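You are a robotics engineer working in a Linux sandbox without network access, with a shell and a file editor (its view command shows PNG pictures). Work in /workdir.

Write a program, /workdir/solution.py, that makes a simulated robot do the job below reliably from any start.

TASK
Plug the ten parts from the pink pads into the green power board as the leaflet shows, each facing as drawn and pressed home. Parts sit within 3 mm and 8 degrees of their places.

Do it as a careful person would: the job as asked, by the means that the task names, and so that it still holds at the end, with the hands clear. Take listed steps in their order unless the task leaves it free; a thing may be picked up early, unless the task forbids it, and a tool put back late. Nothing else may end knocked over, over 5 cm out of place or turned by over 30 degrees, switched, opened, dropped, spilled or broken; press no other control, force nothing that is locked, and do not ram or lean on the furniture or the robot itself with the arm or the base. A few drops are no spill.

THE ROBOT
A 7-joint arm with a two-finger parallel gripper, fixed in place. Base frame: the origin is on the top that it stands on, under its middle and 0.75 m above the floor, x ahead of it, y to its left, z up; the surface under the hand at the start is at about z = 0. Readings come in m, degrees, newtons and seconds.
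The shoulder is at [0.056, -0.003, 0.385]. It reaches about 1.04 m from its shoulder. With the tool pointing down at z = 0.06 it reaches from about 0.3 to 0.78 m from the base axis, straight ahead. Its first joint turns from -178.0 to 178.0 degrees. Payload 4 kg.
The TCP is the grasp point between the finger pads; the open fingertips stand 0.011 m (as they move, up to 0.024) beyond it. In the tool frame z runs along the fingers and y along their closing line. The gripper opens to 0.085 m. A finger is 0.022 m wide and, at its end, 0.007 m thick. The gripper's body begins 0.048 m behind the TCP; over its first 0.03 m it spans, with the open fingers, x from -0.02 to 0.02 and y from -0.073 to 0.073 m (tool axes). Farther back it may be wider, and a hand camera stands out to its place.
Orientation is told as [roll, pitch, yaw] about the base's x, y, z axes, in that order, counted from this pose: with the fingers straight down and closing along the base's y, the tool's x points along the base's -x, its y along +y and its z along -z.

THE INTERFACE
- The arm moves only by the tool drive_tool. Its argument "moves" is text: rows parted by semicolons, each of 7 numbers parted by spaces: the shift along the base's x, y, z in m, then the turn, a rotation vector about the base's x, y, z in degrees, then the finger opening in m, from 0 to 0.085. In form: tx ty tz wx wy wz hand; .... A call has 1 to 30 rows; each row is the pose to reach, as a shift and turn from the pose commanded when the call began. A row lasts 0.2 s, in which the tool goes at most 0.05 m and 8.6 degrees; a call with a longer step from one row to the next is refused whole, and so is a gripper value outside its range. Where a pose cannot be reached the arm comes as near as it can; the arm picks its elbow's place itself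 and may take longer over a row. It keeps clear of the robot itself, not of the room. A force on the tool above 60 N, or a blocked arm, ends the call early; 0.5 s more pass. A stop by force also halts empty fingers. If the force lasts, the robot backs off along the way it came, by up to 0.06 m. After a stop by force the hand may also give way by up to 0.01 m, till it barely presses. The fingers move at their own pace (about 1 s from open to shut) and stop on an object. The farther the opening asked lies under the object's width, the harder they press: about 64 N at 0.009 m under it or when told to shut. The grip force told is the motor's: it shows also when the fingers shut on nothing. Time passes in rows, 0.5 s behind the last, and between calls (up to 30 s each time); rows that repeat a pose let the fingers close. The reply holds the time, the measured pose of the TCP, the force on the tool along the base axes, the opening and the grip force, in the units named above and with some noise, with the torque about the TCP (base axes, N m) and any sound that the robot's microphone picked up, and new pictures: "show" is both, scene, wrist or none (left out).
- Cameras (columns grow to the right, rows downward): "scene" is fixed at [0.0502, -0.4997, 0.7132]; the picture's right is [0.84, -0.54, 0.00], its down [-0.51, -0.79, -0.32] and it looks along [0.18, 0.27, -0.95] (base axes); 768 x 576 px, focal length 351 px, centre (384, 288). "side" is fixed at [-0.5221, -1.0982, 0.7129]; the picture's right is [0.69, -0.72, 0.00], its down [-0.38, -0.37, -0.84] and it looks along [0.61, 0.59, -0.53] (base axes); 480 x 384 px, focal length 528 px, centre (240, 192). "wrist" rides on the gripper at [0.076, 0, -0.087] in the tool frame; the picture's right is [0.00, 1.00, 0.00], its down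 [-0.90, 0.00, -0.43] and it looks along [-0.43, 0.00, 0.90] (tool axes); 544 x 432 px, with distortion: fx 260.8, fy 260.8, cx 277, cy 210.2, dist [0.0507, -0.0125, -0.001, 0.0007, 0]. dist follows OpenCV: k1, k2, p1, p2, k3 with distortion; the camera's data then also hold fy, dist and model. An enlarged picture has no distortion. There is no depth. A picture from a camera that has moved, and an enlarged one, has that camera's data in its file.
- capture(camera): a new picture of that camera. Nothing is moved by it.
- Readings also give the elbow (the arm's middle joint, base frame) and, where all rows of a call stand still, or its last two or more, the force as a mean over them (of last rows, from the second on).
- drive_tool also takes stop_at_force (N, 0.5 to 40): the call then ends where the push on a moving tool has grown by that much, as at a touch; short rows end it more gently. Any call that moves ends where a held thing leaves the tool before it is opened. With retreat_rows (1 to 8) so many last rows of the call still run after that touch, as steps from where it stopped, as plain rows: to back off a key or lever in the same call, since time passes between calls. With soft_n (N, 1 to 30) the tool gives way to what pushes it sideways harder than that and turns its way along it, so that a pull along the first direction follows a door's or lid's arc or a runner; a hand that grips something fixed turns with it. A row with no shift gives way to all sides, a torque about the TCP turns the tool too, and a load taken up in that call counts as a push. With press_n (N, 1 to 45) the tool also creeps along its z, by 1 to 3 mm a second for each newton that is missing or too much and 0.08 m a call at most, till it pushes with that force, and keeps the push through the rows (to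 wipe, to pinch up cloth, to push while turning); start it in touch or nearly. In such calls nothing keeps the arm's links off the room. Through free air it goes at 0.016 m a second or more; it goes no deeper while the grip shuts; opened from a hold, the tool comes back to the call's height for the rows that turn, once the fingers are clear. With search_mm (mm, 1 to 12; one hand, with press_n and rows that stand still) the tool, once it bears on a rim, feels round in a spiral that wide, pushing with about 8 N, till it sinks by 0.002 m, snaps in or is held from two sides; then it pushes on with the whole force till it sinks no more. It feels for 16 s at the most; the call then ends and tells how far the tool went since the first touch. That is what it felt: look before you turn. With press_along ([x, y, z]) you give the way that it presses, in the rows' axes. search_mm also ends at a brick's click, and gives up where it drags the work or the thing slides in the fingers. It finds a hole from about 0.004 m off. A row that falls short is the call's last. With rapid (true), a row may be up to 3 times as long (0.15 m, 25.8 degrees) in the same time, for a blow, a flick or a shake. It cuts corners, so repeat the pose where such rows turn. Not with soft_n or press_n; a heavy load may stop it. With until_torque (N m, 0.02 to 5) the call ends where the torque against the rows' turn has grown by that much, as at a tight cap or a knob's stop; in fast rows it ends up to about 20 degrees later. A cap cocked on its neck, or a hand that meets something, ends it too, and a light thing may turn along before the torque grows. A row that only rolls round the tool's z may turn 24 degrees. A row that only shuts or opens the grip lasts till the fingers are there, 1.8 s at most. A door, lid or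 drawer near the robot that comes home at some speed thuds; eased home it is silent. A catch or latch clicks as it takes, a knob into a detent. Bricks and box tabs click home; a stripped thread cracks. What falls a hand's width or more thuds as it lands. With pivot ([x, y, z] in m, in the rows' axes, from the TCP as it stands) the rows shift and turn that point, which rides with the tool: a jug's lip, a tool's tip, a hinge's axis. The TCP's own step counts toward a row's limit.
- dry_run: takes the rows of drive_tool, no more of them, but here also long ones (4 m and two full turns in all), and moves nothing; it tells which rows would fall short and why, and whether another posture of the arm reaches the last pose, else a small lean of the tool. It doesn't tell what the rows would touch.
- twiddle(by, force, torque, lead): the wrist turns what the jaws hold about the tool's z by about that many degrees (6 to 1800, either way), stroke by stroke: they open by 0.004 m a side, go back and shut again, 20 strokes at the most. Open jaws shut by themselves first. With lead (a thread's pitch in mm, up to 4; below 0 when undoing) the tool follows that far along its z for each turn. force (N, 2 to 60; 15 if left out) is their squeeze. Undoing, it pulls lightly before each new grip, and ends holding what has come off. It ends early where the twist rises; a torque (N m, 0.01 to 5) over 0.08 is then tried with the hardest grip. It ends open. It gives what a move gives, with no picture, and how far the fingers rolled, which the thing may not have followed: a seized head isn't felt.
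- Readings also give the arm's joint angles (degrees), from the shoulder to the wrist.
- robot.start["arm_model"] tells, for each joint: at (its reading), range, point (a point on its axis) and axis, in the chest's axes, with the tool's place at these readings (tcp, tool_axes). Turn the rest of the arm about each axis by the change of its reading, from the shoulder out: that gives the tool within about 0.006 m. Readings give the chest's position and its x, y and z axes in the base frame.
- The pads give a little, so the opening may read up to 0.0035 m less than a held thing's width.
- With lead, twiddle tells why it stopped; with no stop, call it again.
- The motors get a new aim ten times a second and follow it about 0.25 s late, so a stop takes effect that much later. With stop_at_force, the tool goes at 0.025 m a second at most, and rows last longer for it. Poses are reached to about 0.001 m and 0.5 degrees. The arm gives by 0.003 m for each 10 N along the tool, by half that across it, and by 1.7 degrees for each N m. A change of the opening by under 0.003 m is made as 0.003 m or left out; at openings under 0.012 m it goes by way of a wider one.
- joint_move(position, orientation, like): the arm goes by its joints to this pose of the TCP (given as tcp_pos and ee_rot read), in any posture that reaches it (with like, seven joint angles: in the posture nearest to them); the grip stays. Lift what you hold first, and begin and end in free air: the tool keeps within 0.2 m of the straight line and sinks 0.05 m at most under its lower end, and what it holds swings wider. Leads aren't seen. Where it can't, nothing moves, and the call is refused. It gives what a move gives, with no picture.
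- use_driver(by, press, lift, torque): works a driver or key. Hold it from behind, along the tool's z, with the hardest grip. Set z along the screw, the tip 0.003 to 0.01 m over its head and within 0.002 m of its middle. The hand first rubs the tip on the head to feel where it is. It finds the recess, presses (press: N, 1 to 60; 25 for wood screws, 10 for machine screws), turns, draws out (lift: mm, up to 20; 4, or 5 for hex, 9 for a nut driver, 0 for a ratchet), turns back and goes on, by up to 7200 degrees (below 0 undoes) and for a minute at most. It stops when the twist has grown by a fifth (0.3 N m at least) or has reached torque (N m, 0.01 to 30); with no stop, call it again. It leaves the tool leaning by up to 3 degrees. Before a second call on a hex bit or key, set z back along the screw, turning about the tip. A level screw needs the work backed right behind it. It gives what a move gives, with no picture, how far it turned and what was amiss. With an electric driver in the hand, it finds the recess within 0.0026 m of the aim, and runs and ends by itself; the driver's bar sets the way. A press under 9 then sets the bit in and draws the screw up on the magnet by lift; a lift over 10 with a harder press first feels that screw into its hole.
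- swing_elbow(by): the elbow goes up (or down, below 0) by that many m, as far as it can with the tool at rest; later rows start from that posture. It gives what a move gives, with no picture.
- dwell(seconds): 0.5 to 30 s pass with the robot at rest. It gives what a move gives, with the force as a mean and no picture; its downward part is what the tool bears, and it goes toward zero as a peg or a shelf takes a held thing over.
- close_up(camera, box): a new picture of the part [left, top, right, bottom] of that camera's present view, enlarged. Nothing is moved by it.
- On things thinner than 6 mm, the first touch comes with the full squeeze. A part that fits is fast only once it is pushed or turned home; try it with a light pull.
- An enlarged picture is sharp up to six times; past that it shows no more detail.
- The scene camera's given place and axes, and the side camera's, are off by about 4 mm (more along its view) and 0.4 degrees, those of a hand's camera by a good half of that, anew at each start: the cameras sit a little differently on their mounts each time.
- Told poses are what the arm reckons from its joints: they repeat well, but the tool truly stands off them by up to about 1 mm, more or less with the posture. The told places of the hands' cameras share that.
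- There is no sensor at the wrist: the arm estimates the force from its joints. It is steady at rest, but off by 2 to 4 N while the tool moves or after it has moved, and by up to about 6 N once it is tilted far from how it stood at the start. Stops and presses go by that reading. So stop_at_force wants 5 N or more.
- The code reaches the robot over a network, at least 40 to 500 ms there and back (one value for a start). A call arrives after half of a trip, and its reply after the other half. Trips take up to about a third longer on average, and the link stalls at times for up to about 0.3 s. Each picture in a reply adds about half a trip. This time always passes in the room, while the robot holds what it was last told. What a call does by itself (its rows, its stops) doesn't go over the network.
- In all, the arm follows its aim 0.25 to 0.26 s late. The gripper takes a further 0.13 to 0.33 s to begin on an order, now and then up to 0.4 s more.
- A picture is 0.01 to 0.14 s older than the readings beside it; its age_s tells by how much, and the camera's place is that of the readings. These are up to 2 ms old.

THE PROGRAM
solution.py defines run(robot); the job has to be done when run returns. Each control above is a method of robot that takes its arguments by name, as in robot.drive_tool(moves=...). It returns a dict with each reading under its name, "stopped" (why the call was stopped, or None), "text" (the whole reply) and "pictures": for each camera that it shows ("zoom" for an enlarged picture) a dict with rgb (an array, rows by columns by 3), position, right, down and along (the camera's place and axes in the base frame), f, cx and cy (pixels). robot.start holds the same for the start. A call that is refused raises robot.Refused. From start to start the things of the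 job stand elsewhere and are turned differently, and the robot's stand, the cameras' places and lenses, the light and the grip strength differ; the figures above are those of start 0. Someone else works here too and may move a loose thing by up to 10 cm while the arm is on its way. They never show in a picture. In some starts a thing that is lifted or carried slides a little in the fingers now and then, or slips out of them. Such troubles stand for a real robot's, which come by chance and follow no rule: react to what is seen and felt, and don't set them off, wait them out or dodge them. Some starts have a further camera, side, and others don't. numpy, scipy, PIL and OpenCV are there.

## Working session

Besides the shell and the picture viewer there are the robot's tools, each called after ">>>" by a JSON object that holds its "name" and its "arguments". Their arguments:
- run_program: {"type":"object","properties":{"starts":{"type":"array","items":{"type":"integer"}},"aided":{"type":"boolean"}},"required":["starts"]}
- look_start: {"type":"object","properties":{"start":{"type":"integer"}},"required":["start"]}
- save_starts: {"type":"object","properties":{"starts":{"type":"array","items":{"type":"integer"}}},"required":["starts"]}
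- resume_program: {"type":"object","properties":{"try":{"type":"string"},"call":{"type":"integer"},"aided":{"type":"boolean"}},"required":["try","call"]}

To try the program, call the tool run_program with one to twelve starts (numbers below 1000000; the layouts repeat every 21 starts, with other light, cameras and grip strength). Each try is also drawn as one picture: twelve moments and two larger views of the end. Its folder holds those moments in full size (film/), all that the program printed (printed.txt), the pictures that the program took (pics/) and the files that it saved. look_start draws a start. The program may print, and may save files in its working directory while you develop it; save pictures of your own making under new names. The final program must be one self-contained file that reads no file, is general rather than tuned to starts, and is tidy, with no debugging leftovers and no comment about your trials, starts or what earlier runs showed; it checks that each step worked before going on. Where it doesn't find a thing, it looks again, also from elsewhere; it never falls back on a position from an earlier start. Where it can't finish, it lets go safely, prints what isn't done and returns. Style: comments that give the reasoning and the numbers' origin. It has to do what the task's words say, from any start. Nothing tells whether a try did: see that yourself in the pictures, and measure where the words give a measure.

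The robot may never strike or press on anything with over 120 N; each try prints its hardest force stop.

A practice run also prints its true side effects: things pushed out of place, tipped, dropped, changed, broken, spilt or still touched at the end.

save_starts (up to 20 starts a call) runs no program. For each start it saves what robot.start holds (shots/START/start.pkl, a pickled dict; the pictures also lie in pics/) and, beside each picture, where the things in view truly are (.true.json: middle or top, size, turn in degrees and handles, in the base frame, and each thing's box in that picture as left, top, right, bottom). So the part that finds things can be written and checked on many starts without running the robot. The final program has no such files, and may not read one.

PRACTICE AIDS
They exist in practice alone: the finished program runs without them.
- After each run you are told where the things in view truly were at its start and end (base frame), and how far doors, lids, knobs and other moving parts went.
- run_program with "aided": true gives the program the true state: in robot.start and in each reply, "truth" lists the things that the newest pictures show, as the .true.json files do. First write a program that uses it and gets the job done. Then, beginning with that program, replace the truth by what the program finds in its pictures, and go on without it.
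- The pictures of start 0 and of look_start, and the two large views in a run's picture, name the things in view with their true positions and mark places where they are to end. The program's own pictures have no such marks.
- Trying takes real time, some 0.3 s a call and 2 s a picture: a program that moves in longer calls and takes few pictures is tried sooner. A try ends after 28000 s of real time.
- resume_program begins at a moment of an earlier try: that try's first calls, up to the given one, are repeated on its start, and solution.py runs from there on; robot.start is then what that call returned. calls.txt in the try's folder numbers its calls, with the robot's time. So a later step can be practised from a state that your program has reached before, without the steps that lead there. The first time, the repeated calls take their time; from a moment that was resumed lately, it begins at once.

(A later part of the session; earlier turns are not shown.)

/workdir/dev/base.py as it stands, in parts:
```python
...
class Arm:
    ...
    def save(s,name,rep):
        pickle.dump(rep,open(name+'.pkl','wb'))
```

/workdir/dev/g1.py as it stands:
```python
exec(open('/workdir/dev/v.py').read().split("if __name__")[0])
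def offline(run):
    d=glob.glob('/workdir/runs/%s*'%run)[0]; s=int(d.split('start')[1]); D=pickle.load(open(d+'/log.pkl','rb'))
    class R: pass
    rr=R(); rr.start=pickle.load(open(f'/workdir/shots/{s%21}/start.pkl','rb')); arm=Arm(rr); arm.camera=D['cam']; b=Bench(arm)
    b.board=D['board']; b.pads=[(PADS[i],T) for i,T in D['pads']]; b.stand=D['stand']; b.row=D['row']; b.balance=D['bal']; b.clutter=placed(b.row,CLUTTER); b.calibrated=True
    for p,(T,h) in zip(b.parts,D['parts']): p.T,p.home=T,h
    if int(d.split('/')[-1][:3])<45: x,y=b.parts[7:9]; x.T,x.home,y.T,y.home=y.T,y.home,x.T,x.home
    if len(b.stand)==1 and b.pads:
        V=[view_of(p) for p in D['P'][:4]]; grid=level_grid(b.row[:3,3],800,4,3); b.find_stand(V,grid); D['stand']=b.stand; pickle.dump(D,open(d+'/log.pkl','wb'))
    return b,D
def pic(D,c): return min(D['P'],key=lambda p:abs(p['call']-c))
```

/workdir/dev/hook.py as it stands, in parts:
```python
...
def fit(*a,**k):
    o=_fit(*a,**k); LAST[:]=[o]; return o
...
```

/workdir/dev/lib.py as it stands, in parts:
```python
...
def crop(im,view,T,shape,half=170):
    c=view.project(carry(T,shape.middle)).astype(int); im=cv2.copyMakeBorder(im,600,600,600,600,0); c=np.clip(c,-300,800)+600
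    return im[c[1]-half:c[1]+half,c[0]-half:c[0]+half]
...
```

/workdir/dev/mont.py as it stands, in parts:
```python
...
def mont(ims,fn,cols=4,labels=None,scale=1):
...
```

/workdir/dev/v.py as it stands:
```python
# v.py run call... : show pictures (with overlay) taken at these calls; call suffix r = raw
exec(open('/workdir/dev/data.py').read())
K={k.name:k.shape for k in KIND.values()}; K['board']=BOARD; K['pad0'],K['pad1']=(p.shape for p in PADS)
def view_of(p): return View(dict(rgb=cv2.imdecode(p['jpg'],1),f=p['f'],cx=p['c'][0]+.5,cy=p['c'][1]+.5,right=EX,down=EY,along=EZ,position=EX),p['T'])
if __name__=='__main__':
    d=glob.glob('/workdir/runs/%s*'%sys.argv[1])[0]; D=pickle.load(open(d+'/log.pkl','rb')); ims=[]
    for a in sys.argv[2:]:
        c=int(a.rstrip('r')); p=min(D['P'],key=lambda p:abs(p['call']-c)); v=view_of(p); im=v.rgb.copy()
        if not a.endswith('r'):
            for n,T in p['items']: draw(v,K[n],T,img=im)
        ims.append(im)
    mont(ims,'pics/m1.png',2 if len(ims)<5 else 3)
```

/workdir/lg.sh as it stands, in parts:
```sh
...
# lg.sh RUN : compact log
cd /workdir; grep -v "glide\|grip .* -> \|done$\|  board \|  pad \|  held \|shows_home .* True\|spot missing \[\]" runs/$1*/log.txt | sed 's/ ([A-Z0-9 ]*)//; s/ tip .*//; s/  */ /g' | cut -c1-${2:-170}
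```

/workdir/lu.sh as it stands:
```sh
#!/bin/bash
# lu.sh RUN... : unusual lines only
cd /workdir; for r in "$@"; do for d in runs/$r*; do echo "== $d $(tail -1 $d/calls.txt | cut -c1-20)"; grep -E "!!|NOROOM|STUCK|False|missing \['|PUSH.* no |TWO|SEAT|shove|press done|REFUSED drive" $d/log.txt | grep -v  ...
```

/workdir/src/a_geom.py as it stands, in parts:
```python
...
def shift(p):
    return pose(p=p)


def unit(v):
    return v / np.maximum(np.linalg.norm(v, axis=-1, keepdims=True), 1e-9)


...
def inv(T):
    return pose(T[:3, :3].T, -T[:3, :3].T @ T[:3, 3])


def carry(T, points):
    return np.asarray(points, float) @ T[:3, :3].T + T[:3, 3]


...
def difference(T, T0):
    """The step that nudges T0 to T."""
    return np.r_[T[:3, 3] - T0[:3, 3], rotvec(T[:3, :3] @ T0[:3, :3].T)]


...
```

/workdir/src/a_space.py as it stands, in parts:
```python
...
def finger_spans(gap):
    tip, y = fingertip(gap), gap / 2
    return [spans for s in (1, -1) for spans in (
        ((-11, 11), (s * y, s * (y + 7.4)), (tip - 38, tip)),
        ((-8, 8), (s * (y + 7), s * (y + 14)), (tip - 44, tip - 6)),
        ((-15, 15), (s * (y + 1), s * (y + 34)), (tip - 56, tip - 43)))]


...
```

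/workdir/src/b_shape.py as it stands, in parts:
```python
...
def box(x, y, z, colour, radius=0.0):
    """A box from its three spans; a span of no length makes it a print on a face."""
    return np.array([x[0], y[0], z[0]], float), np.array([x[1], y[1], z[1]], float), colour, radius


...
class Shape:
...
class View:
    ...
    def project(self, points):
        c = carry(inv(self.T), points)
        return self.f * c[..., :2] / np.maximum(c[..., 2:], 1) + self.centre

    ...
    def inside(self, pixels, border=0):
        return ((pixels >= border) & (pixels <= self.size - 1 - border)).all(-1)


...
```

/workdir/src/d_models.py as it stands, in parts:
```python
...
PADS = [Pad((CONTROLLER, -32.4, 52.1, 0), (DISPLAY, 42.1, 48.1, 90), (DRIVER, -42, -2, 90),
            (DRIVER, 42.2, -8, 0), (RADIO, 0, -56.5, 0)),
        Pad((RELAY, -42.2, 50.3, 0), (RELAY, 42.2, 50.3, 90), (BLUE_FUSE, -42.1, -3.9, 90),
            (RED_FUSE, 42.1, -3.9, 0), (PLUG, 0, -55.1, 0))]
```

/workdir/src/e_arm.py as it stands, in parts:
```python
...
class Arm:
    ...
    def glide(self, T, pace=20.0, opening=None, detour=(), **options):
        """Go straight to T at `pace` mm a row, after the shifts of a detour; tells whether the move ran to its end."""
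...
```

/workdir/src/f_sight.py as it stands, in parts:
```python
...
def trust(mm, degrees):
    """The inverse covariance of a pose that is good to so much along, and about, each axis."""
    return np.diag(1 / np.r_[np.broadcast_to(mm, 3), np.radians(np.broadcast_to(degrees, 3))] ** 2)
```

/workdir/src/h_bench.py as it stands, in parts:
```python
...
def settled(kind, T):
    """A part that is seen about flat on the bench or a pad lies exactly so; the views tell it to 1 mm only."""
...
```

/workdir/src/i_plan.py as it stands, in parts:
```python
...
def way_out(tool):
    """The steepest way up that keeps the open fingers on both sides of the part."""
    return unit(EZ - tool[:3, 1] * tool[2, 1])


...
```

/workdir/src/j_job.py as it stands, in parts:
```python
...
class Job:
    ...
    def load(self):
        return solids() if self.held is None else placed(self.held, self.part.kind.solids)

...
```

```bash
cd /workdir && diff -rq src keep/src_049
./lu.sh 049_start262 049_start263 049_start264
```

```text
== runs/049_start262 1043 1720.9 s close_
[55] STUCK
[58] STUCK
[273] STUCK
[276] STUCK
[279] STUCK
[282] STUCK
[285] STUCK
[289] !! draw_out Mishap the radio sticks where it is
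[289] !! pick Mishap the radio sticks where it is
[337] STUCK
[340] STUCK
[343] STUCK
[346] STUCK
[349] STUCK
[353] !! draw_out Mishap the radio sticks where it is
[353] !! pick Mishap the radio sticks where it is
[607] PLAN blue fuse at [-29.0,-681.6,9.1] tilt118 TWO>86 8s w19.1 bite2.7 ax0 lean 18/14 camdn
[636] PLAN blue fuse at [110.2,-642.2,7.9] tilt86 SEAT 8s w19.1 bite2.7 ax0 lean 61/25 camdn
[650] !! travel Slipped the part slipped out of the fingers
[650] !! stand Slipped the part slipped out of the fingers
[678] spot missing ['blue fuse']
[694] PLAN blue fuse at [32.0,-652.8,18.6] tilt180 TWO>180 46s w19.1 bite6.6 ax0 lean 0/0 camdn
[722] PLAN blue fuse at [104.2,-641.8,18.6] tilt180 TWO>86 11s w19.1 bite3.6 ax0 lean 60/34 camdn
[757] PLAN blue fuse at [112.3,-642.9,7.9] tilt86 SEAT 11s w19.1 bite2.8 ax0 lean 61/25 camdn
[771] !! pick Mishap the fingers did not close on the blue fuse as they should
[805] PLAN NOROOM blue fuse [58.5,-611.1,7.9] 1s
[815] shove done
[820] PLAN blue fuse at [53.0,-612.0,7.9] tilt86 TWO>86 10s w19.1 bite3.6 ax0 lean 1/1 camdn
[848] PLAN blue fuse at [110.2,-642.6,7.9] tilt86 SEAT 9s w19.1 bite2.7 ax0 lean 61/25 camdn
[937] PLAN terminal plug at [34.5,-571.1,12.5] tilt90 TWO>90 10s w20.8 bite8.7 ax0 lean 0/0 camdn
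[1024] shows_home terminal plug False 0.66 [0.9,0.3,0.2,0.8,-5.3,0.2]
== runs/049_start263 760 1179.4 s close_u
[55] STUCK
[188] PUSH driver  5.4@16 5.9@2 no 16
[278] STUCK
[281] STUCK
[464] PLAN blue fuse at [-24.0,-657.9,7.9] tilt86 TWO>86 9s w19.1 bite3.6 ax0 lean 1/1 camup
[495] PLAN blue fuse at [101.4,-645.0,7.9] tilt86 SEAT 7s w19.1 bite2.7 ax0 lean 46/40 camup
[526] !! stand Mishap the tool fell short of its place
[529] !! travel Slipped the part slipped out of the fingers
[529] !! stand Slipped the part slipped out of the fingers
[563] PLAN blue fuse at [80.1,-664.0,7.9] tilt86 TWO>86 8s w19.1 bite3.6 ax0 lean 1/1 camup
[593] PLAN blue fuse at [100.6,-644.9,7.9] tilt86 SEAT 7s w19.1 bite2.7 ax0 lean 46/40 camup
[680] PLAN terminal plug at [-4.3,-693.7,12.5] tilt90 TWO>90 33s w20.8 bite6.3 ax0 lean 30/30 camdn
== runs/049_start264 972 1694.4 s close_u
[49] STUCK
[52] STUCK
[453] PLAN blue fuse at [27.3,-687.9,7.9] tilt86 SEAT 8s w19.1 bite2.7 ax0 lean 46/40 camup
[540] PUSH blue fuse 6.5@12 7.2@-2 no 12
[555] PUSH blue fuse 6.2@15 7.0@1 no 15
[573] PUSH blue fuse 6.5@12 7.3@4 no 12
[587] !! insert Mishap the tool fell short of its place
[590] !! travel Slipped the part slipped out of the fingers
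[590] !! stand Slipped the part slipped out of the fingers
[617] spot missing ['blue fuse']
[629] PLAN NOROOM blue fuse [116.7,-544.3,1.9] 2s
[629] !! shove Lost the fingers find no room at the blue fuse
[668] PLAN NOROOM blue fuse [116.3,-544.4,1.9] 2s
[668] !! shove Lost the fingers find no room at the blue fuse
[674] PLAN terminal plug at [95.0,-562.2,9.0] tilt97 TWO>90 12s w20.8 bite6.0 ax0 lean 8/0 camdn
[765] PLAN blue fuse at [116.5,-544.6,1.9] tilt86 TWO>86 10s w19.1 bite3.3 ax0 lean 1/1 camup
[789] PLAN blue fuse at [-4.2,-600.7,7.9] tilt86 SEAT 10s w19.1 bite2.7 ax0 lean 46/40 camup
[873] PUSH blue fuse 6.7@10 7.2@1 no 10
[885] PUSH blue fuse 6.2@12 6.6@3 no 12
[898] PUSH blue fuse 6.3@11 7.2@1 no 11
[911] PUSH blue fuse 6.2@16 6.8@3 no 16
[923] PUSH blue fuse 6.6@14 7.2@1 no 14
```

```bash
cd /workdir && ./lu.sh 049_start260 049_start261 049_start277
```

```text
== runs/049_start260 722 1210.7 s close_u
[51] STUCK
[54] STUCK
[57] STUCK
[167] PLAN driver at [39.1,-261.6,14.4] tilt101 TWO>0 22s w11.0 bite4.5 ax0 lean 51/50 camdn
[349] PLAN relay at [17.5,-570.0,13.5] tilt90 TWO>90 28s w21.7 bite9.3 ax0 lean 1/1 camdn
[522] PLAN blue fuse at [21.3,-612.3,7.9] tilt86 TWO>86 8s w19.1 bite3.4 ax0 lean 1/1 camup
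[548] PLAN blue fuse at [2.4,-603.7,7.9] tilt86 SEAT 8s w19.1 bite2.7 ax0 lean 46/40 camup
[610] PUSH blue fuse 5.9@18 6.5@2 no 18
[646] PLAN terminal plug at [29.9,-684.6,12.4] tilt90 TWO>90 31s w20.8 bite6.9 ax0 lean 15/15 camdn
== runs/049_start261 757 1256.6 s close_u
[228] PUSH driver  6.0@11 7.1@1 no 11
[243] PUSH driver  6.8@13 7.1@0 no 13
[255] PUSH driver  5.6@15 6.2@1 no 15
[268] PUSH driver  5.8@12 6.6@2 no 12
[379] PLAN relay at [69.3,-593.9,13.5] tilt90 TWO>90 22s w32.0 bite6.1 ax2 lean 4/4 camdn
[485] PUSH red fuse 5.9@16 6.9@1 no 16
[515] PLAN blue fuse at [105.3,-569.7,7.9] tilt86 TWO>86 9s w19.1 bite3.7 ax0 lean 1/1 camdn
[547] PLAN blue fuse at [70.0,-649.9,7.9] tilt86 SEAT 7s w19.1 bite2.7 ax0 lean 46/40 camup
[651] !! insert Mishap the terminal plug has slid too far in the fingers
== runs/049_start277 1146 2275.2 s close_
[341] PLAN relay at [128.9,-723.8,13.6] tilt106 TWO>90 28s w21.7 bite6.6 ax0 lean 14/30 camdn
[444] PUSH red fuse 6.4@13 7.3@0 no 13
[458] PUSH red fuse 7.3@2 7.4@-0 no 18
[471] PUSH red fuse 6.0@16 6.9@3 no 16
[474] STUCK
[487] inspect red fuse False -0.08/0.24 [58.5,-513.2,30.4]
[516] inspect red fuse False -0.19/0.27 [186.7,-541.6,9.1]
[526] PLAN red fuse at [106.1,-493.0,1.9] tilt86 TWO>86 11s w19.1 bite3.7 ax0 lean 1/1 camup
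[554] PLAN red fuse at [100.2,-643.0,7.9] tilt86 SEAT 24s w19.1 bite2.7 ax0 lean 46/40 camup
[621] !! watch Moved the board is not where it was
[621] !! watch_board Moved the board is not where it was
[621] !! insert Moved the board is not where it was
[641] !! watch Moved the board is not where it was
[641] !! watch_board Moved the board is not where it was
[641] !! insert Moved the board is not where it was
[713] !! watch Moved the board is not where it was
[713] !! watch_board Moved the board is not where it was
[713] !! insert Moved the board is not where it was
[733] !! watch Moved the board is not where it was
[733] !! watch_board Moved the board is not where it was
[733] !! insert Moved the board is not where it was
[827] PUSH red fuse 6.7@10 7.2@2 no 10
[830] STUCK
[844] PLAN red fuse at [40.9,-510.0,24.5] tilt87 TWO>86 11s w19.1 bite3.6 ax0 lean 2/1 camdn
[869] PLAN red fuse at [99.4,-642.7,7.9] tilt86 SEAT 9s w19.1 bite2.7 ax0 lean 46/40 camup
[957] PLAN blue fuse at [-30.3,-708.0,7.9] tilt86 TWO>86 11s w19.1 bite2.7 ax0 lean 29/29 camdn
[986] PLAN blue fuse at [99.5,-642.5,7.9] tilt86 SEAT 9s w19.1 bite2.8 ax0 lean 61/25 camdn
[1069] PLAN terminal plug at [37.9,-615.2,12.5] tilt90 TWO>90 13s w22.0 bite6.6 ax2 lean 0/0 camdn
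```

```bash
cd /workdir && cat > lr.sh <<'E'
#!/bin/bash
# lr.sh RUN from to [pattern to drop]
cd /workdir; awk -F'[][]' -v a=$2 -v b=$3 '$2>=a && $2<=b' runs/$1*/log.txt | grep -v "${4:-glide.*gap[0-9.]* *\(SNAP \)\?$}" | sed -E 's/ \([A-Z0-9 ]*\)//; s/  */ /g' | cut -c1-${5:-170}
E
chmod +x lr.sh; ./lr.sh 049_start261 205 290; echo; ./lr.sh 049_start264 510 592
```

```text
[210] grip 0.0 -> 10.6 44N F [2.0,2.5,0.0]
[215] draw_out done
[215] pick done
[216] held [0.4,-0.4,0.2] [-0.3,-0.8,0.0] 0.64 grip 10.6 44N
[219] board [1.1,-1.0,-0.1] 0.64
[220] held [0.4,-0.4,0.2] [-0.4,-0.7,0.0] 0.55 grip 10.6 43N
[222] board [0.3,-0.3,0.0] 0.67
[223] held [0.4,-0.4,0.2] [-0.4,-0.8,0.2] 0.57 grip 10.6 44N
[228] PUSH driver (0.2,-0.2)7.0@2 6.1@6 6.0@11 7.1@1 no 11
[229] held [0.4,-0.4,0.2] [-0.4,-0.7,0.2] 0.55 grip 10.6 44N
[232] board [-0.4,0.0,0.0] 0.66
[233] held [0.4,-0.4,0.2] [-0.3,-0.8,0.2] 0.57 grip 10.6 43N
[243] PUSH driver (0.8,0.4)7.2@3 6.8@8 6.8@13 7.1@0 no 13
[244] held [0.4,-0.4,0.2] [-0.4,-0.7,0.2] 0.55 grip 10.6 44N
[247] board [0.0,0.0,0.1] 0.65
[248] held [0.4,-0.4,0.2] [-0.4,-0.8,0.2] 0.58 grip 10.6 44N
[255] PUSH driver (-0.1,0.8)6.9@3 6.1@6 5.6@10 5.6@15 6.2@1 no 15
[256] held [0.2,-0.4,0.1] [-0.4,-1.5,0.1] 0.52 grip 10.6 44N
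[259] board [-0.0,-0.1,0.0] 0.66
[260] held [0.6,-0.5,0.3] [-0.3,-0.1,0.2] 0.53 grip 10.6 44N
[268] PUSH driver (0.3,-1.0)6.6@4 6.1@7 5.8@12 6.6@2 no 12
[269] held [0.8,-0.5,0.4] [-0.2,0.2,0.3] 0.51 grip 10.6 44N
[272] board [0.1,0.2,0.1] 0.65
[273] held [1.1,-0.5,0.6] [-0.1,1.3,0.2] 0.55 grip 10.6 44N
[283] PUSH driver (-0.6,-0.1)6.3@3 5.5@6 4.8@11 4.0@12 3.3@16 (0.2,0.2)0.2@16 (0.2,0.3)0.2@3 SNAP
[284] grip 17.0 -> 16.7 0N F [0.6,0.5,1.8]
[286] insert done
[287] board [0.1,-0.2,-0.4] 0.68
[288] shows_home driver True 0.77 [0.1,-0.1,0.1,1.0,-0.2,0.1]

[510] pad 0.78 [0.0,0.0,-1.0]
[510] PLAN blue fuse at [51.3,-604.0,18.9] tilt1 dir 1s w19.1 bite9.3 ax0 lean 1/0 camup tip [0.0,-0.0,3.2]
[511] grip 25.1 -> 24.9 0N F [0.7,2.5,-0.1]
[518] grip 0.0 -> 18.8 77N F [2.0,0.5,2.4]
[523] draw_out done
[523] pick done
[524] held [0.5,0.2,0.2] [0.3,-0.4,0.3] 0.66 grip 18.8 78N
[526] board [0.3,1.0,-0.2] 0.62
[527] held [0.0,-0.3,4.4] [0.2,0.3,0.1] 0.70 grip 19.1 78N
[529] board [-0.1,0.1,-0.1] 0.59
[530] held [0.0,-0.3,4.4] [0.4,0.1,0.3] 0.68 grip 19.1 77N
[540] PUSH blue fuse (0.3,0.0)7.7@2 7.2@4 6.5@8 6.5@12 7.2@-2 no 12
[541] held [0.2,-0.3,4.5] [0.4,1.1,0.4] 0.64 grip 19.1 78N
[544] board [0.0,-0.2,0.2] 0.59
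[545] held [0.3,-0.3,4.5] [0.4,1.5,0.3] 0.66 grip 19.1 78N
[555] PUSH blue fuse (0.2,0.2)7.5@3 6.5@6 6.1@8 6.2@15 7.0@1 no 15
[556] held [0.3,-0.3,4.5] [0.3,1.3,0.4] 0.67 grip 19.1 78N
[559] board [-0.3,0.0,-0.1] 0.59
[560] held [0.3,-0.3,4.5] [0.3,1.5,0.4] 0.68 grip 19.1 78N
[573] PUSH blue fuse (-0.1,1.1)7.4@4 6.8@9 6.5@12 7.3@4 no 12
[574] held [-0.1,-0.3,4.3] [0.4,-0.0,0.2] 0.66 grip 19.1 78N
[577] board [-0.4,-0.1,-0.5] 0.58
[578] held [-0.1,-0.3,4.3] [0.4,-0.2,0.3] 0.67 grip 19.1 77N
[587] !! insert Mishap the tool fell short of its place
[588] held [0.3,-0.3,4.6] [0.3,1.7,0.4] 0.67 grip 19.1 78N
[590] !! travel Slipped the part slipped out of the fingers
[590] !! stand Slipped the part slipped out of the fingers
[592] recovered
```

```bash
cd /workdir && ./lr.sh 049_start264 561 590 XXX | cut -c1-120; echo; ./lr.sh 049_start263 505 530 XXX | cut -c1-120; sed -n '578,591p' runs/049_start264/calls.txt | tr '\n' ';'; sed -n '514,530p' runs/049_start263/calls.txt | tr '\n' ';'
```

```text
[561] glide z71.0 aim71.3 xy [-0.7,-0.7] F [-1.0,2.0,2.0] gap19.1 
[562] glide z71.4 aim71.3 xy [0.5,0.3] F [0.0,-0.0,-1.0] gap19.1 
[563] glide z71.2 aim71.3 xy [-0.9,0.7] F [0.0,0.0,0.0] gap19.1 
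[564] glide z71.4 aim71.3 xy [-0.1,-0.5] F [1.0,-0.0,0.0] gap19.1 
[565] glide z71.3 aim71.3 xy [0.1,-0.2] F [1.0,1.0,-0.0] gap19.1 
[566] glide z71.4 aim71.3 xy [-0.3,-0.3] F [0.0,2.0,-0.0] gap19.1 
[567] glide z71.3 aim71.3 xy [-0.8,0.1] F [-0.0,1.0,0.0] gap19.1 
[568] glide z71.5 aim71.3 xy [0.2,-0.3] F [-0.0,1.0,-0.0] gap19.1 
[569] glide z71.2 aim71.3 xy [0.2,0.2] F [0.0,2.0,-0.0] gap19.1 
[573] PUSH blue fuse (-0.1,1.1)7.4@4 6.8@9 6.5@12 7.3@4 no 12
[574] held [-0.1,-0.3,4.3] [0.4,-0.0,0.2] 0.66 grip 19.1 78N
[577] board [-0.4,-0.1,-0.5] 0.58
[578] held [-0.1,-0.3,4.3] [0.4,-0.2,0.3] 0.67 grip 19.1 77N
[579] glide z71.2 aim70.6 xy [1.2,-0.2] F [3.0,2.0,3.0] gap19.1 
[580] glide z71.2 aim70.6 xy [0.9,0.3] F [4.0,-0.0,1.0] gap19.1 
[581] glide z70.8 aim70.6 xy [0.8,-0.2] F [4.0,0.0,4.0] gap19.1 
[582] glide z70.9 aim70.6 xy [0.7,-0.3] F [5.0,2.0,5.0] gap19.1 
[583] glide z70.8 aim70.6 xy [0.7,0.3] F [5.0,1.0,4.0] gap19.1 
[584] glide z70.7 aim70.6 xy [0.6,0.4] F [6.0,2.0,5.0] gap19.1 
[585] glide z71.0 aim70.6 xy [0.5,0.3] F [7.0,1.0,2.0] gap19.1 
[586] glide z70.9 aim70.6 xy [0.4,0.0] F [7.0,2.0,3.0] gap19.1 
[587] glide z71.1 aim70.6 xy [0.3,0.7] F [6.0,4.0,3.0] gap19.1 
[587] !! insert Mishap the tool fell short of its place
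[588] held [0.3,-0.3,4.6] [0.3,1.7,0.4] 0.67 grip 19.1 78N
[590] !! travel Slipped the part slipped out of the fingers
[590] !! stand Slipped the part slipped out of the fingers

[505] glide z48.6 aim49.1 xy [-0.0,0.3] F [-2.0,1.0,1.0] gap24.8 SNAP 
[506] glide z48.8 aim49.1 xy [-0.2,0.2] F [-1.0,1.0,1.0] gap24.8 SNAP 
[507] glide z31.2 aim31.1 xy [-0.1,-0.3] F [-0.0,1.0,1.0] gap24.8 SNAP 
[508] grip 0.0 -> 19.2 60N F [-0.5,0.5,0.8]
[510] draw_out done
[510] pick done
[511] held [-0.1,-0.0,0.1] [0.1,0.2,-0.2] 0.74 grip 19.2 60N
[515] watch pad 0.77 [-0.0,-0.8,-1.0]
[516] held [-0.3,-0.7,-0.0] [-0.3,0.1,-0.2] 0.65 grip 18.9 60N
[517] glide z52.1 aim52.3 xy [0.0,-0.1] F [2.0,2.0,0.0] gap18.9 SNAP 
[518] watch pad 0.74 [-0.1,-0.4,-0.8]
[519] held [-0.3,-0.7,-0.0] [-0.3,-0.2,-0.2] 0.62 grip 18.9 60N
[520] glide z48.4 aim46.2 xy [0.1,-0.1] F [-1.0,-1.0,4.0] gap18.9 SNAP stopped in r
[522] watch pad 0.77 [-0.1,-0.5,-0.7]
[523] held [-0.3,-0.7,-0.0] [-0.2,-0.2,-0.2] 0.61 grip 18.9 59N
[524] glide z48.1 aim46.3 xy [0.0,-0.4] F [0.0,2.0,6.0] gap18.9 SNAP 
[525] glide z47.9 aim46.3 xy [0.1,-0.5] F [0.0,2.0,8.0] gap18.9 SNAP 
[526] glide z47.7 aim46.3 xy [0.2,-0.6] F [1.0,3.0,10.0] gap18.9 SNAP 
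[526] !! stand Mishap the tool fell short of its place
[527] held [-0.4,-0.7,-0.1] [-0.2,-0.3,-0.2] 0.64 grip 18.9 60N
[529] !! travel Slipped the part slipped out of the fingers
[529] !! stand Slipped the part slipped out of the fingers
578 980.2 s close_up;579 982.2 s drive_tool;580 983.6 s drive_tool;581 985.0 s drive_tool;582 986.3 s drive_tool;583 987.7 s drive_tool;584 989.0 s drive_tool;585 990.4 s drive_tool;586 991.8 s drive_tool;587 993.2 s drive_tool;588 993.5 s close_up;589 995.0 s joint_move;590 997.2 s joint_move;591 998.9 s drive_tool;514 774.1 s joint_move;515 774.2 s close_up;516 774.3 s close_up;517 776.2 s drive_tool;518 776.2 s close_up;519 776.4 s close_up;520 778.2 s drive_tool;521 779.7 s drive_tool;522 779.8 s close_up;523 779.9 s close_up;524 781.8 s drive_tool;525 782.9 s drive_tool;526 784.1 s drive_tool;527 784.1 s close_up;528 785.5 s joint_move;529 787.0 s joint_move;530 788.6 s drive_tool;
```

```bash
cd /workdir && python dev/v.py 049_start263 518 522 527 && cp pics/m1.png pics/m2.png && python dev/v.py 049_start264 560 577 588 && python -c "
from PIL import Image
a,b=Image.open('pics/m2.png'),Image.open('pics/m1.png'); w,h=a.size[0]//2,a.size[1]//2
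o=Image.new('RGB',(3*w,2*h))
for r,im in enumerate((a,b)):
    for k,(x,y) in enumerate(((0,0),(1,0),(0,1))): o.paste(im.crop((x*w,y*h,x*w+w,y*h+h)),(k*w,r*h))
o.save('pics/m1.png')"
```

```text
(no output)
```

View /workdir/pics/m1.png

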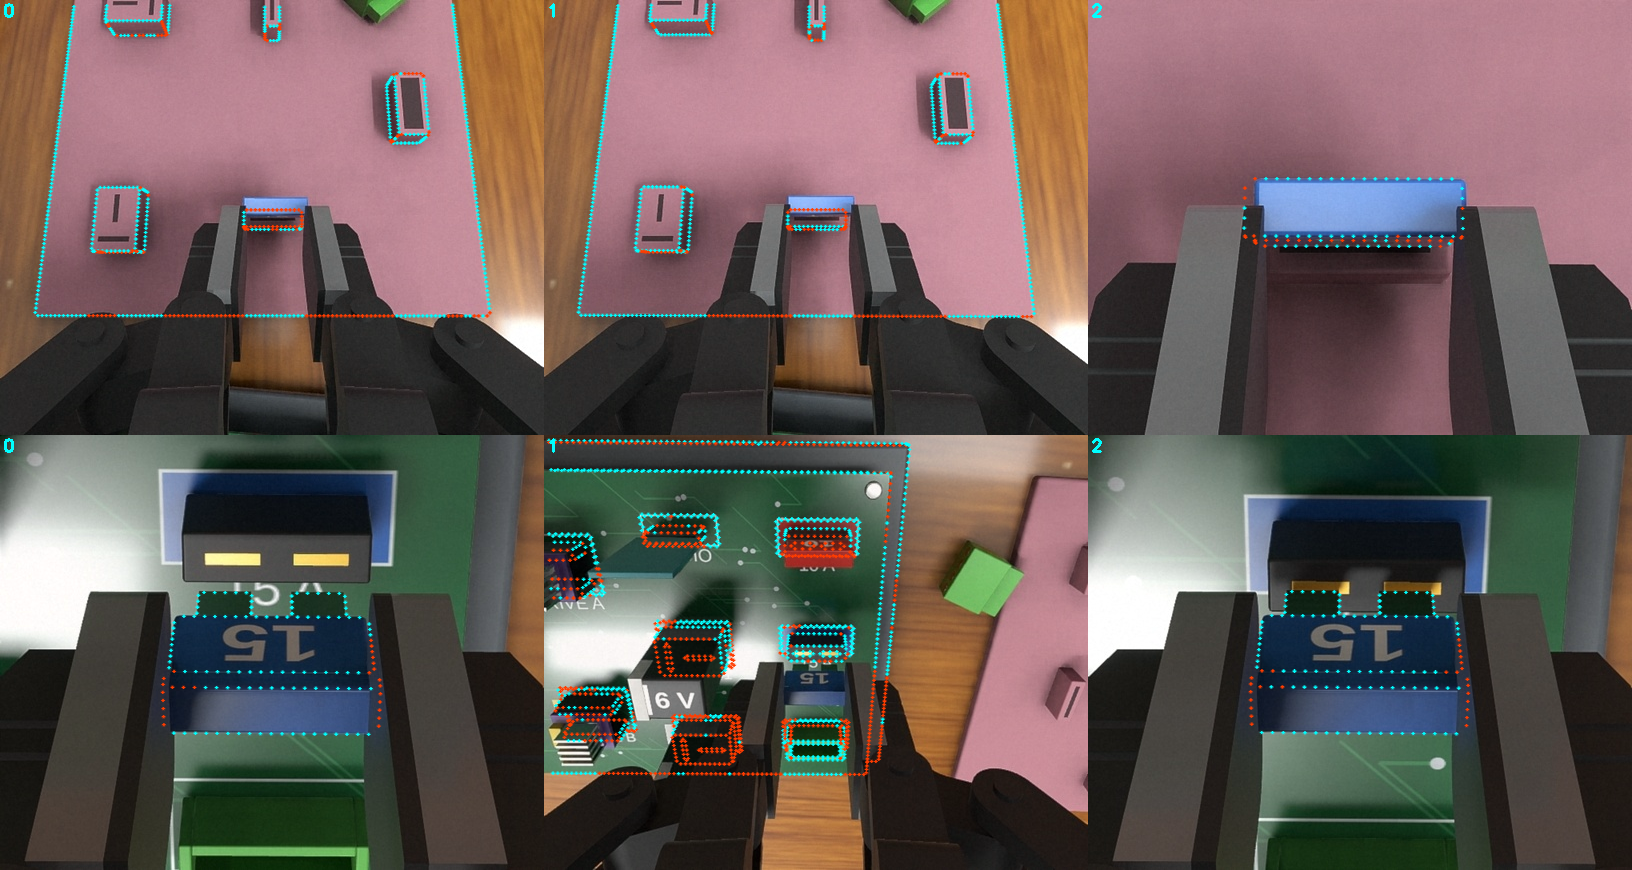

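```bash
cd /workdir && ./lr.sh 049_start264 845 945 | grep -v "  board\|done" | cut -c1-200; cat > /tmp/q.py <<'E'
exec(open('/workdir/dev/g1.py').read())
def fingers(p): return [(Shape([box(*s,'black') for s in finger_spans(p['gap'])],pitch=10),p['tool'])]
for run,calls in (('049_start263',(511,516,519,527)),('049_start264',(524,527,560,588,858,870,925))):
    b,D=offline(run); print(run)
    for c in calls:
        p=min([p for p in D['P'] if p['tag']=='held'],key=lambda p:abs(p['call']-c)); v=view_of(p); n,T=p['items'][0]; sh=K[n]
        tool=p['tool']; sight=unit(carry(T,sh.middle)-v.T[:3,3]); res=[]
        for d in (-2,0,2,4,6):
            S,q=fit(sh,shift(d*sight)@T,[v],(1,.6,.4),None,fingers(p)); res.append((q,S))
        q,S=max(res,key=lambda r:r[0]); ref=tool@inv(p['G']) if 'G' in p else T
        e=difference(inv(tool)@S@shift(sh.middle),inv(tool)@ref@shift(sh.middle)); f=difference(inv(tool)@T@shift(sh.middle),inv(tool)@ref@shift(sh.middle))
        print(p['call'],'free',e[:3],np.degrees(e[3:]).round(1),'%.2f'%q,'| used',f[:3],'down in tool',(-tool[2,:3]).round(2))
E
python /tmp/q.py
```

```text
[850] held [-0.4,0.1,0.4] [0.4,-0.7,0.2] 0.66 grip 18.8 78N
[852] board [0.5,0.7,0.1] 0.70
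[853] held [-0.4,0.2,0.4] [0.3,-0.4,0.3] 0.64 grip 18.8 78N
[855] board [-0.1,-0.1,-0.2] 0.63
[856] held [-0.4,0.1,0.4] [0.3,-0.3,0.3] 0.65 grip 18.8 78N
[873] PUSH blue fuse (-0.7,0.3)7.6@4 6.9@8 6.7@10 7.2@1 no 10
[874] held [0.2,0.0,1.1] [0.4,5.2,0.1] 0.67 grip 18.8 78N
[877] board [-0.2,-0.4,0.3] 0.64
[878] held [0.2,0.0,1.1] [0.7,5.5,0.4] 0.69 grip 18.8 77N
[885] PUSH blue fuse (0.3,-0.3)7.1@5 6.4@8 6.2@12 6.6@3 no 12
[886] held [0.1,-0.0,1.1] [0.8,5.6,0.3] 0.63 grip 18.8 78N
[889] board [0.0,-0.0,-0.4] 0.65
[890] held [0.1,-0.1,1.0] [0.7,5.7,0.4] 0.70 grip 18.8 78N
[898] PUSH blue fuse (0.4,-0.5)7.5@3 6.8@6 6.3@11 7.2@1 no 11
[899] held [0.1,-0.0,1.0] [0.7,5.4,0.4] 0.67 grip 18.8 78N
[902] board [0.2,0.2,0.2] 0.66
[903] held [0.1,-0.0,1.0] [0.8,5.6,0.4] 0.70 grip 18.8 77N
[911] PUSH blue fuse (0.6,0.3)7.4@4 6.5@7 6.2@10 6.2@16 6.8@3 no 16
[912] held [0.3,-0.1,1.2] [0.8,6.6,0.3] 0.62 grip 18.8 77N
[915] board [0.0,-0.2,0.0] 0.66
[916] held [0.3,-0.1,1.2] [0.8,6.8,0.3] 0.62 grip 18.8 78N
[923] PUSH blue fuse (0.9,0.3)7.0@1 6.6@4 6.6@8 6.6@14 7.2@1 no 14
[924] held [0.2,-0.1,1.1] [0.9,6.3,0.1] 0.49 grip 18.8 78N
[927] board [-0.5,-0.1,0.2] 0.66
[928] held [0.2,-0.1,1.1] [1.0,6.2,0.0] 0.47 grip 18.8 78N
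049_start263
511 free [ 1.   -0.72  0.83] [4.4 9.5 3.1] 0.83 | used [-0.15 -0.02  0.07] down in tool [ 0.74 -0.    0.68]
516 free [-5.55  0.41  8.06] [-2.4 -2.3 -1.5] 0.86 | used [-0.31 -0.7  -0.02] down in tool [-0.64  0.    0.77]
519 free [-5.72  0.38  8.27] [-2.3 -2.6 -1.3] 0.83 | used [-0.32 -0.69 -0.02] down in tool [-0.64  0.    0.77]
527 free [-5.72  0.4   8.15] [-2.4 -3.  -1.3] 0.81 | used [-0.37 -0.7  -0.05] down in tool [-0.65  0.01  0.76]
049_start264
524 free [-0.78  0.15  2.21] [ 0.8 -0.1  1.2] 0.72 | used [0.53 0.2  0.25] down in tool [0. 0. 1.]
527 free [-1.17 -0.13  6.16] [1.8 0.9 1.2] 0.77 | used [-0.01 -0.26  4.36] down in tool [-0.01 -0.01  1.  ]
560 free [-1.45 -0.57  7.16] [-1.6  3.2 -0.8] 0.77 | used [ 0.19 -0.27  4.53] down in tool [ 0.02 -0.    1.  ]
588 free [-1.28 -0.58  7.  ] [-1.6  3.4 -0.7] 0.76 | used [ 0.24 -0.29  4.57] down in tool [-0.01 -0.    1.  ]
856 free [-1.78  0.06  2.44] [0.8 0.3 1.1] 0.69 | used [-0.38  0.1   0.35] down in tool [-0.01 -0.    1.  ]
874 free [0.44 0.1  0.23] [1.9 4.9 1.5] 0.69 | used [-0.13  0.05  1.07] down in tool [-0.   -0.01  1.  ]
924 free [0.69 0.04 0.47] [2.  9.7 1.9] 0.76 | used [-0.14 -0.02  1.11] down in tool [ 0.12 -0.01  0.99]
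```

```bash
cd /workdir && cat > dev/h4.py <<'E'
# scan held pictures for slides: which way do they go?
exec(open('/workdir/dev/g1.py').read())
def fingers(p): return [(Shape([box(*s,'black') for s in finger_spans(p['gap'])],pitch=10),p['tool'])]
for d in sorted(glob.glob('/workdir/runs/04[3-9]*')+glob.glob('/workdir/runs/05*')):
    try: D=pickle.load(open(d+'/log.pkl','rb'))
    except Exception: continue
    H=[p for p in D['P'] if p['tag']=='held' and 'G' in p]; prev=None
    for p in H:
        n,T=p['items'][0]; sh=K[n]; tool=p['tool']; new=prev is None or not np.allclose(prev['G'],p['G']); 
        second=prev is not None and not new and prev.get('new'); p['new']=new
        if new or second:
            v=view_of(p); ref=tool@inv(p['G']) if new else tool@inv(prev['tool'])@prev['items'][0][1]
            F=fingers(p); z=tool[:3,2]; g=-way_out(tool); apart=np.degrees(np.arccos(np.clip(z@g,-1,1)))
            q0=fit(sh,ref,[v],(1,.6),(ref,trust(.3,.6)),F)[1]; out=[]
            for way in (z,g):
                best=max(((fit(sh,S,[v],(1,.6),(S,trust(.4,.6)),F)[1],mm) for mm in (1.5,3,4.5,6,8,10,12) for S in [shift(mm*way)@ref])); out.append(best)
            if max(o[0] for o in out)>q0+.1:
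                used=difference(T@shift(sh.middle),ref@shift(sh.middle))[:3]
                print(d[-12:],p['call'],n,'lean %.0f'%apart,'stay %.2f  z %.2f@%.1f  g %.2f@%.1f'%(q0,*out[0],*out[1]),'used z%.1f g%.1f |%.1f|'%(used@z,used@g,np.linalg.norm(used)),flush=True)
        prev=p
E
time python dev/h4.py
```

```text
046_start228 161 red fuse lean 25 stay 0.73  z 0.78@1.5  g 0.85@4.5 used z0.1 g0.0 |0.1|
046_start236 106 relay lean 0 stay 0.34  z 0.77@1.5  g 0.77@1.5 used z1.9 g1.9 |1.9|
046_start238 272 red fuse lean 25 stay 0.77  z 0.79@1.5  g 0.87@4.5 used z0.1 g0.0 |0.1|
046_start244 322 red fuse lean 14 stay 0.47  z 0.87@3.0  g 0.80@4.5 used z3.3 g3.1 |3.3|
046_start244 357 red fuse lean 40 stay 0.74  z 0.57@1.5  g 0.84@4.5 used z0.0 g0.0 |0.0|
047_start249 378 relay lean 5 stay 0.29  z 0.70@3.0  g 0.69@3.0 used z3.4 g3.3 |3.4|
047_start249 422 red fuse lean 30 stay 0.71  z 0.79@1.5  g 0.88@6.0 used z0.0 g-0.0 |0.2|
047_start251 439 red fuse lean 0 stay 0.26  z 0.74@3.0  g 0.74@3.0 used z2.5 g2.5 |2.6|
047_start251 531 blue fuse lean 40 stay 0.62  z 0.68@1.5  g 0.74@4.5 used z0.0 g-0.0 |0.1|
047_start259 556 blue fuse lean 40 stay 0.66  z 0.59@1.5  g 0.80@4.5 used z0.0 g-0.0 |0.0|
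047_start259 662 blue fuse lean 40 stay 0.74  z 0.64@1.5  g 0.85@4.5 used z1.2 g0.8 |1.3|
047_start259 750 blue fuse lean 40 stay 0.64  z 0.54@1.5  g 0.76@4.5 used z-0.0 g0.0 |0.2|
047_start259 854 terminal plug lean 60 stay 0.63  z 0.73@1.5  g 0.74@1.5 used z0.4 g0.0 |0.6|
048_start253 550 blue fuse lean 40 stay 0.67  z 0.59@1.5  g 0.78@3.0 used z0.0 g-0.0 |0.0|
048_start254 357 radio lean 10 stay 0.41  z 0.57@1.5  g 0.57@1.5 used z0.5 g0.3 |0.9|
048_start254 1018 terminal plug lean 40 stay 0.43  z 0.75@3.0  g 0.56@8.0 used z3.2 g2.6 |3.2|
048_start256 871 blue fuse lean 29 stay 0.37  z 0.56@3.0  g 0.56@1.5 used z1.0 g1.1 |1.6|
048_start258 337 relay lean 30 stay 0.32  z 0.75@4.5  g 0.71@3.0 used z3.6 g2.9 |3.6|
048_start258 425 red fuse lean 25 stay 0.70  z 0.74@1.5  g 0.88@8.0 used z0.5 g0.3 |0.8|
048_start258 539 blue fuse lean 0 stay 0.35  z 0.75@3.0  g 0.75@4.5 used z3.0 g3.0 |3.0|
048_start258 593 terminal plug lean 29 stay 0.65  z 0.76@1.5  g 0.47@6.0 used z1.4 g0.9 |1.6|
049_start260 564 blue fuse lean 40 stay 0.60  z 0.52@1.5  g 0.71@4.5 used z-0.0 g0.0 |0.1|
049_start261 564 blue fuse lean 40 stay 0.75  z 0.68@1.5  g 0.86@4.5 used z0.0 g-0.0 |0.0|
049_start262 467 relay lean 35 stay 0.40  z 0.72@1.5  g 0.72@1.5 used z0.6 g1.1 |1.2|
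049_start264 418 red fuse lean 25 stay 0.46  z 0.82@3.0  g 0.86@8.0 used z0.5 g0.1 |1.0|
049_start264 474 blue fuse lean 40 stay 0.63  z 0.53@1.5  g 0.75@3.0 used z0.0 g-0.0 |0.3|
049_start264 527 blue fuse lean 0 stay 0.31  z 0.70@4.5  g 0.70@4.5 used z4.1 g4.1 |4.2|
049_start277 575 red fuse lean 40 stay 0.73  z 0.62@1.5  g 0.83@4.5 used z0.0 g-0.0 |0.1|
real	1m2.149s
user	1m1.480s
sys	0m0.462s
```

```bash
cd /workdir && grep -n -i "force\|stop" runs/049_start262/calls.txt | head -3; grep -n "STOP\|stopped" runs/049_start262/log.txt | grep -v "stopped in r" | head -5; ./lr.sh 049_start262 258 290 | grep -v STUCK; ./lr.sh 049_start262 322 337; ./lr.sh 049_start262 385 420; grep "PUSH" runs/049_start262/log.txt | sed -E 's/ \([A-Z0-9 ]*\)//; s/  */ /g' | cut -c1-220; ./lr.sh 049_start262 757 773 XX
```

```text
459:[926]   PUSH blue fuse (15 A) (0.1,0.1)6.5@2 6.1@6 5.3@9 5.3@14 5.2@17 5.2@21 [1/5.2] 5.2@28 [1/5.2] 5.2@32 [1/5.2] 5.2@35 [1/5.2] 5.2@41 [1/5.2] 5.0@45 [1/5.1] 2.5@45 [1/3.3] (0.5,-1.6)-2.5@1STOP SNAP
[258] inspect radio True 0.71/0.76 [-22.3,-204.4,16.6]
[259] pad 0.71 [0.6,0.5,-0.8]
[259] PLAN radio at [-22.3,-204.4,16.6] tilt0 dir 1s w4.6 bite10.8 ax1 lean 10/10 camdn tip [-1.4,-0.7,5.7]
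[260] grip 10.6 -> 10.8 0N F [0.8,3.0,-0.5]
[270] grip 0.0 -> 4.4 58N F [1.4,-0.2,0.5]
[287] grip 10.6 -> 10.8 0N F [2.1,-0.1,0.5]
[289] !! draw_out Mishap the radio sticks where it is
[289] !! pick Mishap the radio sticks where it is
[322] pad 0.75 [-0.4,-0.1,-0.8]
[322] PLAN radio at [-21.7,-204.5,16.9] tilt2 dir 0s w4.6 bite10.8 ax1 lean 10/10 camdn tip [-1.4,-0.7,5.7]
[323] grip 10.6 -> 10.8 0N F [2.2,1.2,-0.9]
[334] grip 0.0 -> 4.4 59N F [-0.5,-1.0,0.7]
[337] STUCK
[385] inspect radio True 0.74/0.78 [-21.2,-204.7,16.7]
[386] pad 0.76 [0.1,0.3,-0.8]
[386] PLAN radio at [-21.2,-204.7,16.7] tilt5 dir 0s w4.6 bite10.7 ax1 lean 7/5 camdn tip [-0.8,-0.7,5.1]
[387] grip 10.6 -> 10.8 0N F [-1.4,2.4,0.0]
[404] grip 0.0 -> 4.8 58N F [2.7,1.2,1.8]
[409] draw_out done
[409] pick done
[410] held [0.3,0.2,-0.1] [0.8,0.2,-0.2] 0.53 grip 4.4 59N
[415] board [0.1,-0.3,0.0] 0.65
[416] held [0.3,0.2,-0.1] [0.8,0.2,-0.2] 0.57 grip 4.4 58N
[418] board [-0.1,0.3,-0.1] 0.63
[419] held [0.3,-0.0,-0.1] [1.2,0.2,-0.5] 0.47 grip 4.4 58N
[109] PUSH controller (0.3,-0.1)6.3@2 5.0@6 4.4@10 3.2@14 2.1@18 (0.5,-0.2)-0.3@15 (0.5,-0.3)-0.3@-1 SNAP
[155] PUSH display (0.4,-0.0)6.0@3 5.0@6 4.8@11 4.4@16 3.2@18 (0.1,-0.3)-0.2@16 (0.1,-0.3)-0.2@2 SNAP
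[201] PUSH driver (0.2,0.2)6.1@4 5.1@5 4.9@10 4.6@16 2.8@17 (0.3,0.3)0.1@16 (0.3,0.3)0.1@2 SNAP
[248] PUSH driver (0.1,0.3)6.2@3 5.3@7 5.0@9 3.4@13 2.9@18 (0.3,0.3)0.2@18 (0.3,0.4)0.2@2 SNAP
[432] PUSH radio (0.0,-0.2)5.8@2 4.6@6 4.0@10 2.6@12 1.9@15 (0.4,-0.5)-0.4@16 (0.4,-0.5)-0.4@3 SNAP
[487] PUSH relay (-0.2,0.1)8.4@2 7.1@7 6.3@11 5.7@16 4.7@18 4.4@22 [1/4.3] 3.5@26 [2/3.5] (-0.3,-0.1)-0.2@21 (-0.3,-0.0)-0.1@2 SNAP
[535] PUSH relay (-0.1,-0.1)7.9@1 7.2@5 6.4@8 6.0@14 4.7@16 4.3@20 4.0@24 [0/4.1] (0.1,-0.1)-0.3@18 (0.2,-0.1)-0.2@1 SNAP
[594] PUSH red fuse (0.6,-0.2)6.7@2 5.9@6 5.4@9 5.5@15 5.4@18 5.4@22 [1/5.4] 5.3@28 [1/5.3] 4.4@31 [1/4.4] 4.3@35 [1/4.3] (-0.1,-0.2)-1.1@32 (-0.1,-0.2)-1.2@2 SNAP
[926] PUSH blue fuse (0.1,0.1)6.5@2 6.1@6 5.3@9 5.3@14 5.2@17 5.2@21 [1/5.2] 5.2@28 [1/5.2] 5.2@32 [1/5.2] 5.2@35 [1/5.2] 5.2@41 [1/5.2] 5.0@45 [1/5.1] 2.5@45 [1/3.3] (0.5,-1.6)-2.5@1STOP SNAP
[1004] PUSH terminal plug (0.2,-0.1)6.8@2 5.6@5 5.3@10 4.9@13 3.0@14 2.7@18 (-0.1,-0.2)-0.3@18 (0.0,-0.2)-0.4@2 SNAP
[757] pad 0.75 [-0.1,0.3,-1.3]
[757] PLAN blue fuse at [112.3,-642.9,7.9] tilt86 SEAT 11s w19.1 bite2.8 ax0 lean 61/25 camdn tip [0.0,-8.2,6.3]
[758] grip 25.1 -> 25.2 0N F [0.2,0.4,-2.0]
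[761] glide z45.6 aim46.0 xy [-0.2,0.2] F [1.0,-4.0,-2.0] gap25.2 SNAP 
[762] glide z45.7 aim46.0 xy [-0.5,0.5] F [2.0,-2.0,-2.0] gap25.2 SNAP 
[763] glide z45.9 aim46.0 xy [-0.2,0.3] F [1.0,-2.0,-4.0] gap25.2 SNAP 
[764] glide z46.6 aim46.0 xy [-0.5,-0.0] F [1.0,-3.0,-4.0] gap25.2 SNAP 
[765] glide z45.5 aim46.0 xy [-0.5,-0.0] F [1.0,-3.0,-2.0] gap25.2 SNAP 
[766] glide z45.9 aim46.0 xy [-0.1,0.1] F [1.0,-4.0,-3.0] gap25.2 SNAP 
[767] glide z28.0 aim28.0 xy [-0.2,0.2] F [1.0,-4.0,-2.0] gap25.2 SNAP 
[768] grip 0.0 -> 0.0 48N F [0.9,-4.2,-2.1]
[769] grip 25.1 -> 24.8 0N F [0.9,-4.2,-2.2]
[771] !! pick Mishap the fingers did not close on the blue fuse as they should
[773] recovered
```

```bash
cd /workdir && cat > /tmp/q.py <<'E'
exec(open('/workdir/dev/g1.py').read())
ims=[]
for run in ('049_start262','049_start263','048_start255'):
    b,D=offline(run); pad,T=[p for p in b.pads if p[0] is PADS[0]][0]; S=T@pad.seats[4][1]
    cand=[]
    for p in D['P']:
        v=view_of(p); px=v.project(S[:3,3]); d=np.linalg.norm(v.T[:3,3]-S[:3,3])
        if v.inside(px,40) and v.f/d>3.5 and p['tag']!='held': cand.append((v.f/d,p['call'],v,px))
    for k,c,v,px in sorted(cand,key=lambda c:-c[0])[:4]:
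        h=int(19*k); im=cv2.copyMakeBorder(v.rgb,400,400,400,400,0)[int(px[1])+400-h:int(px[1])+400+h,int(px[0])+400-h:int(px[0])+400+h]
        ims.append(cv2.resize(im,(400,400),interpolation=cv2.INTER_CUBIC)); print(run,c,round(k,1),carry(inv(S),v.T[:3,3]).round())
mont(ims,'pics/m1.png',4)
E
python /tmp/q.py
```

```text
049_start262 265 7.8 [ 94.   2. 135.]
049_start262 328 7.7 [ 94.  -3. 136.]
049_start262 392 7.7 [ 86. -12. 142.]
049_start262 258 7.7 [ 52. 104. 162.]
049_start263 268 7.7 [ 93.  -9. 132.]
049_start263 262 7.6 [ 43. 105. 160.]
049_start263 259 7.6 [ 72. -32. 181.]
048_start255 231 7.7 [-58. -12. 161.]
048_start255 224 7.6 [-14. 115. 162.]
048_start255 221 7.6 [ 84.   7. 183.]
```

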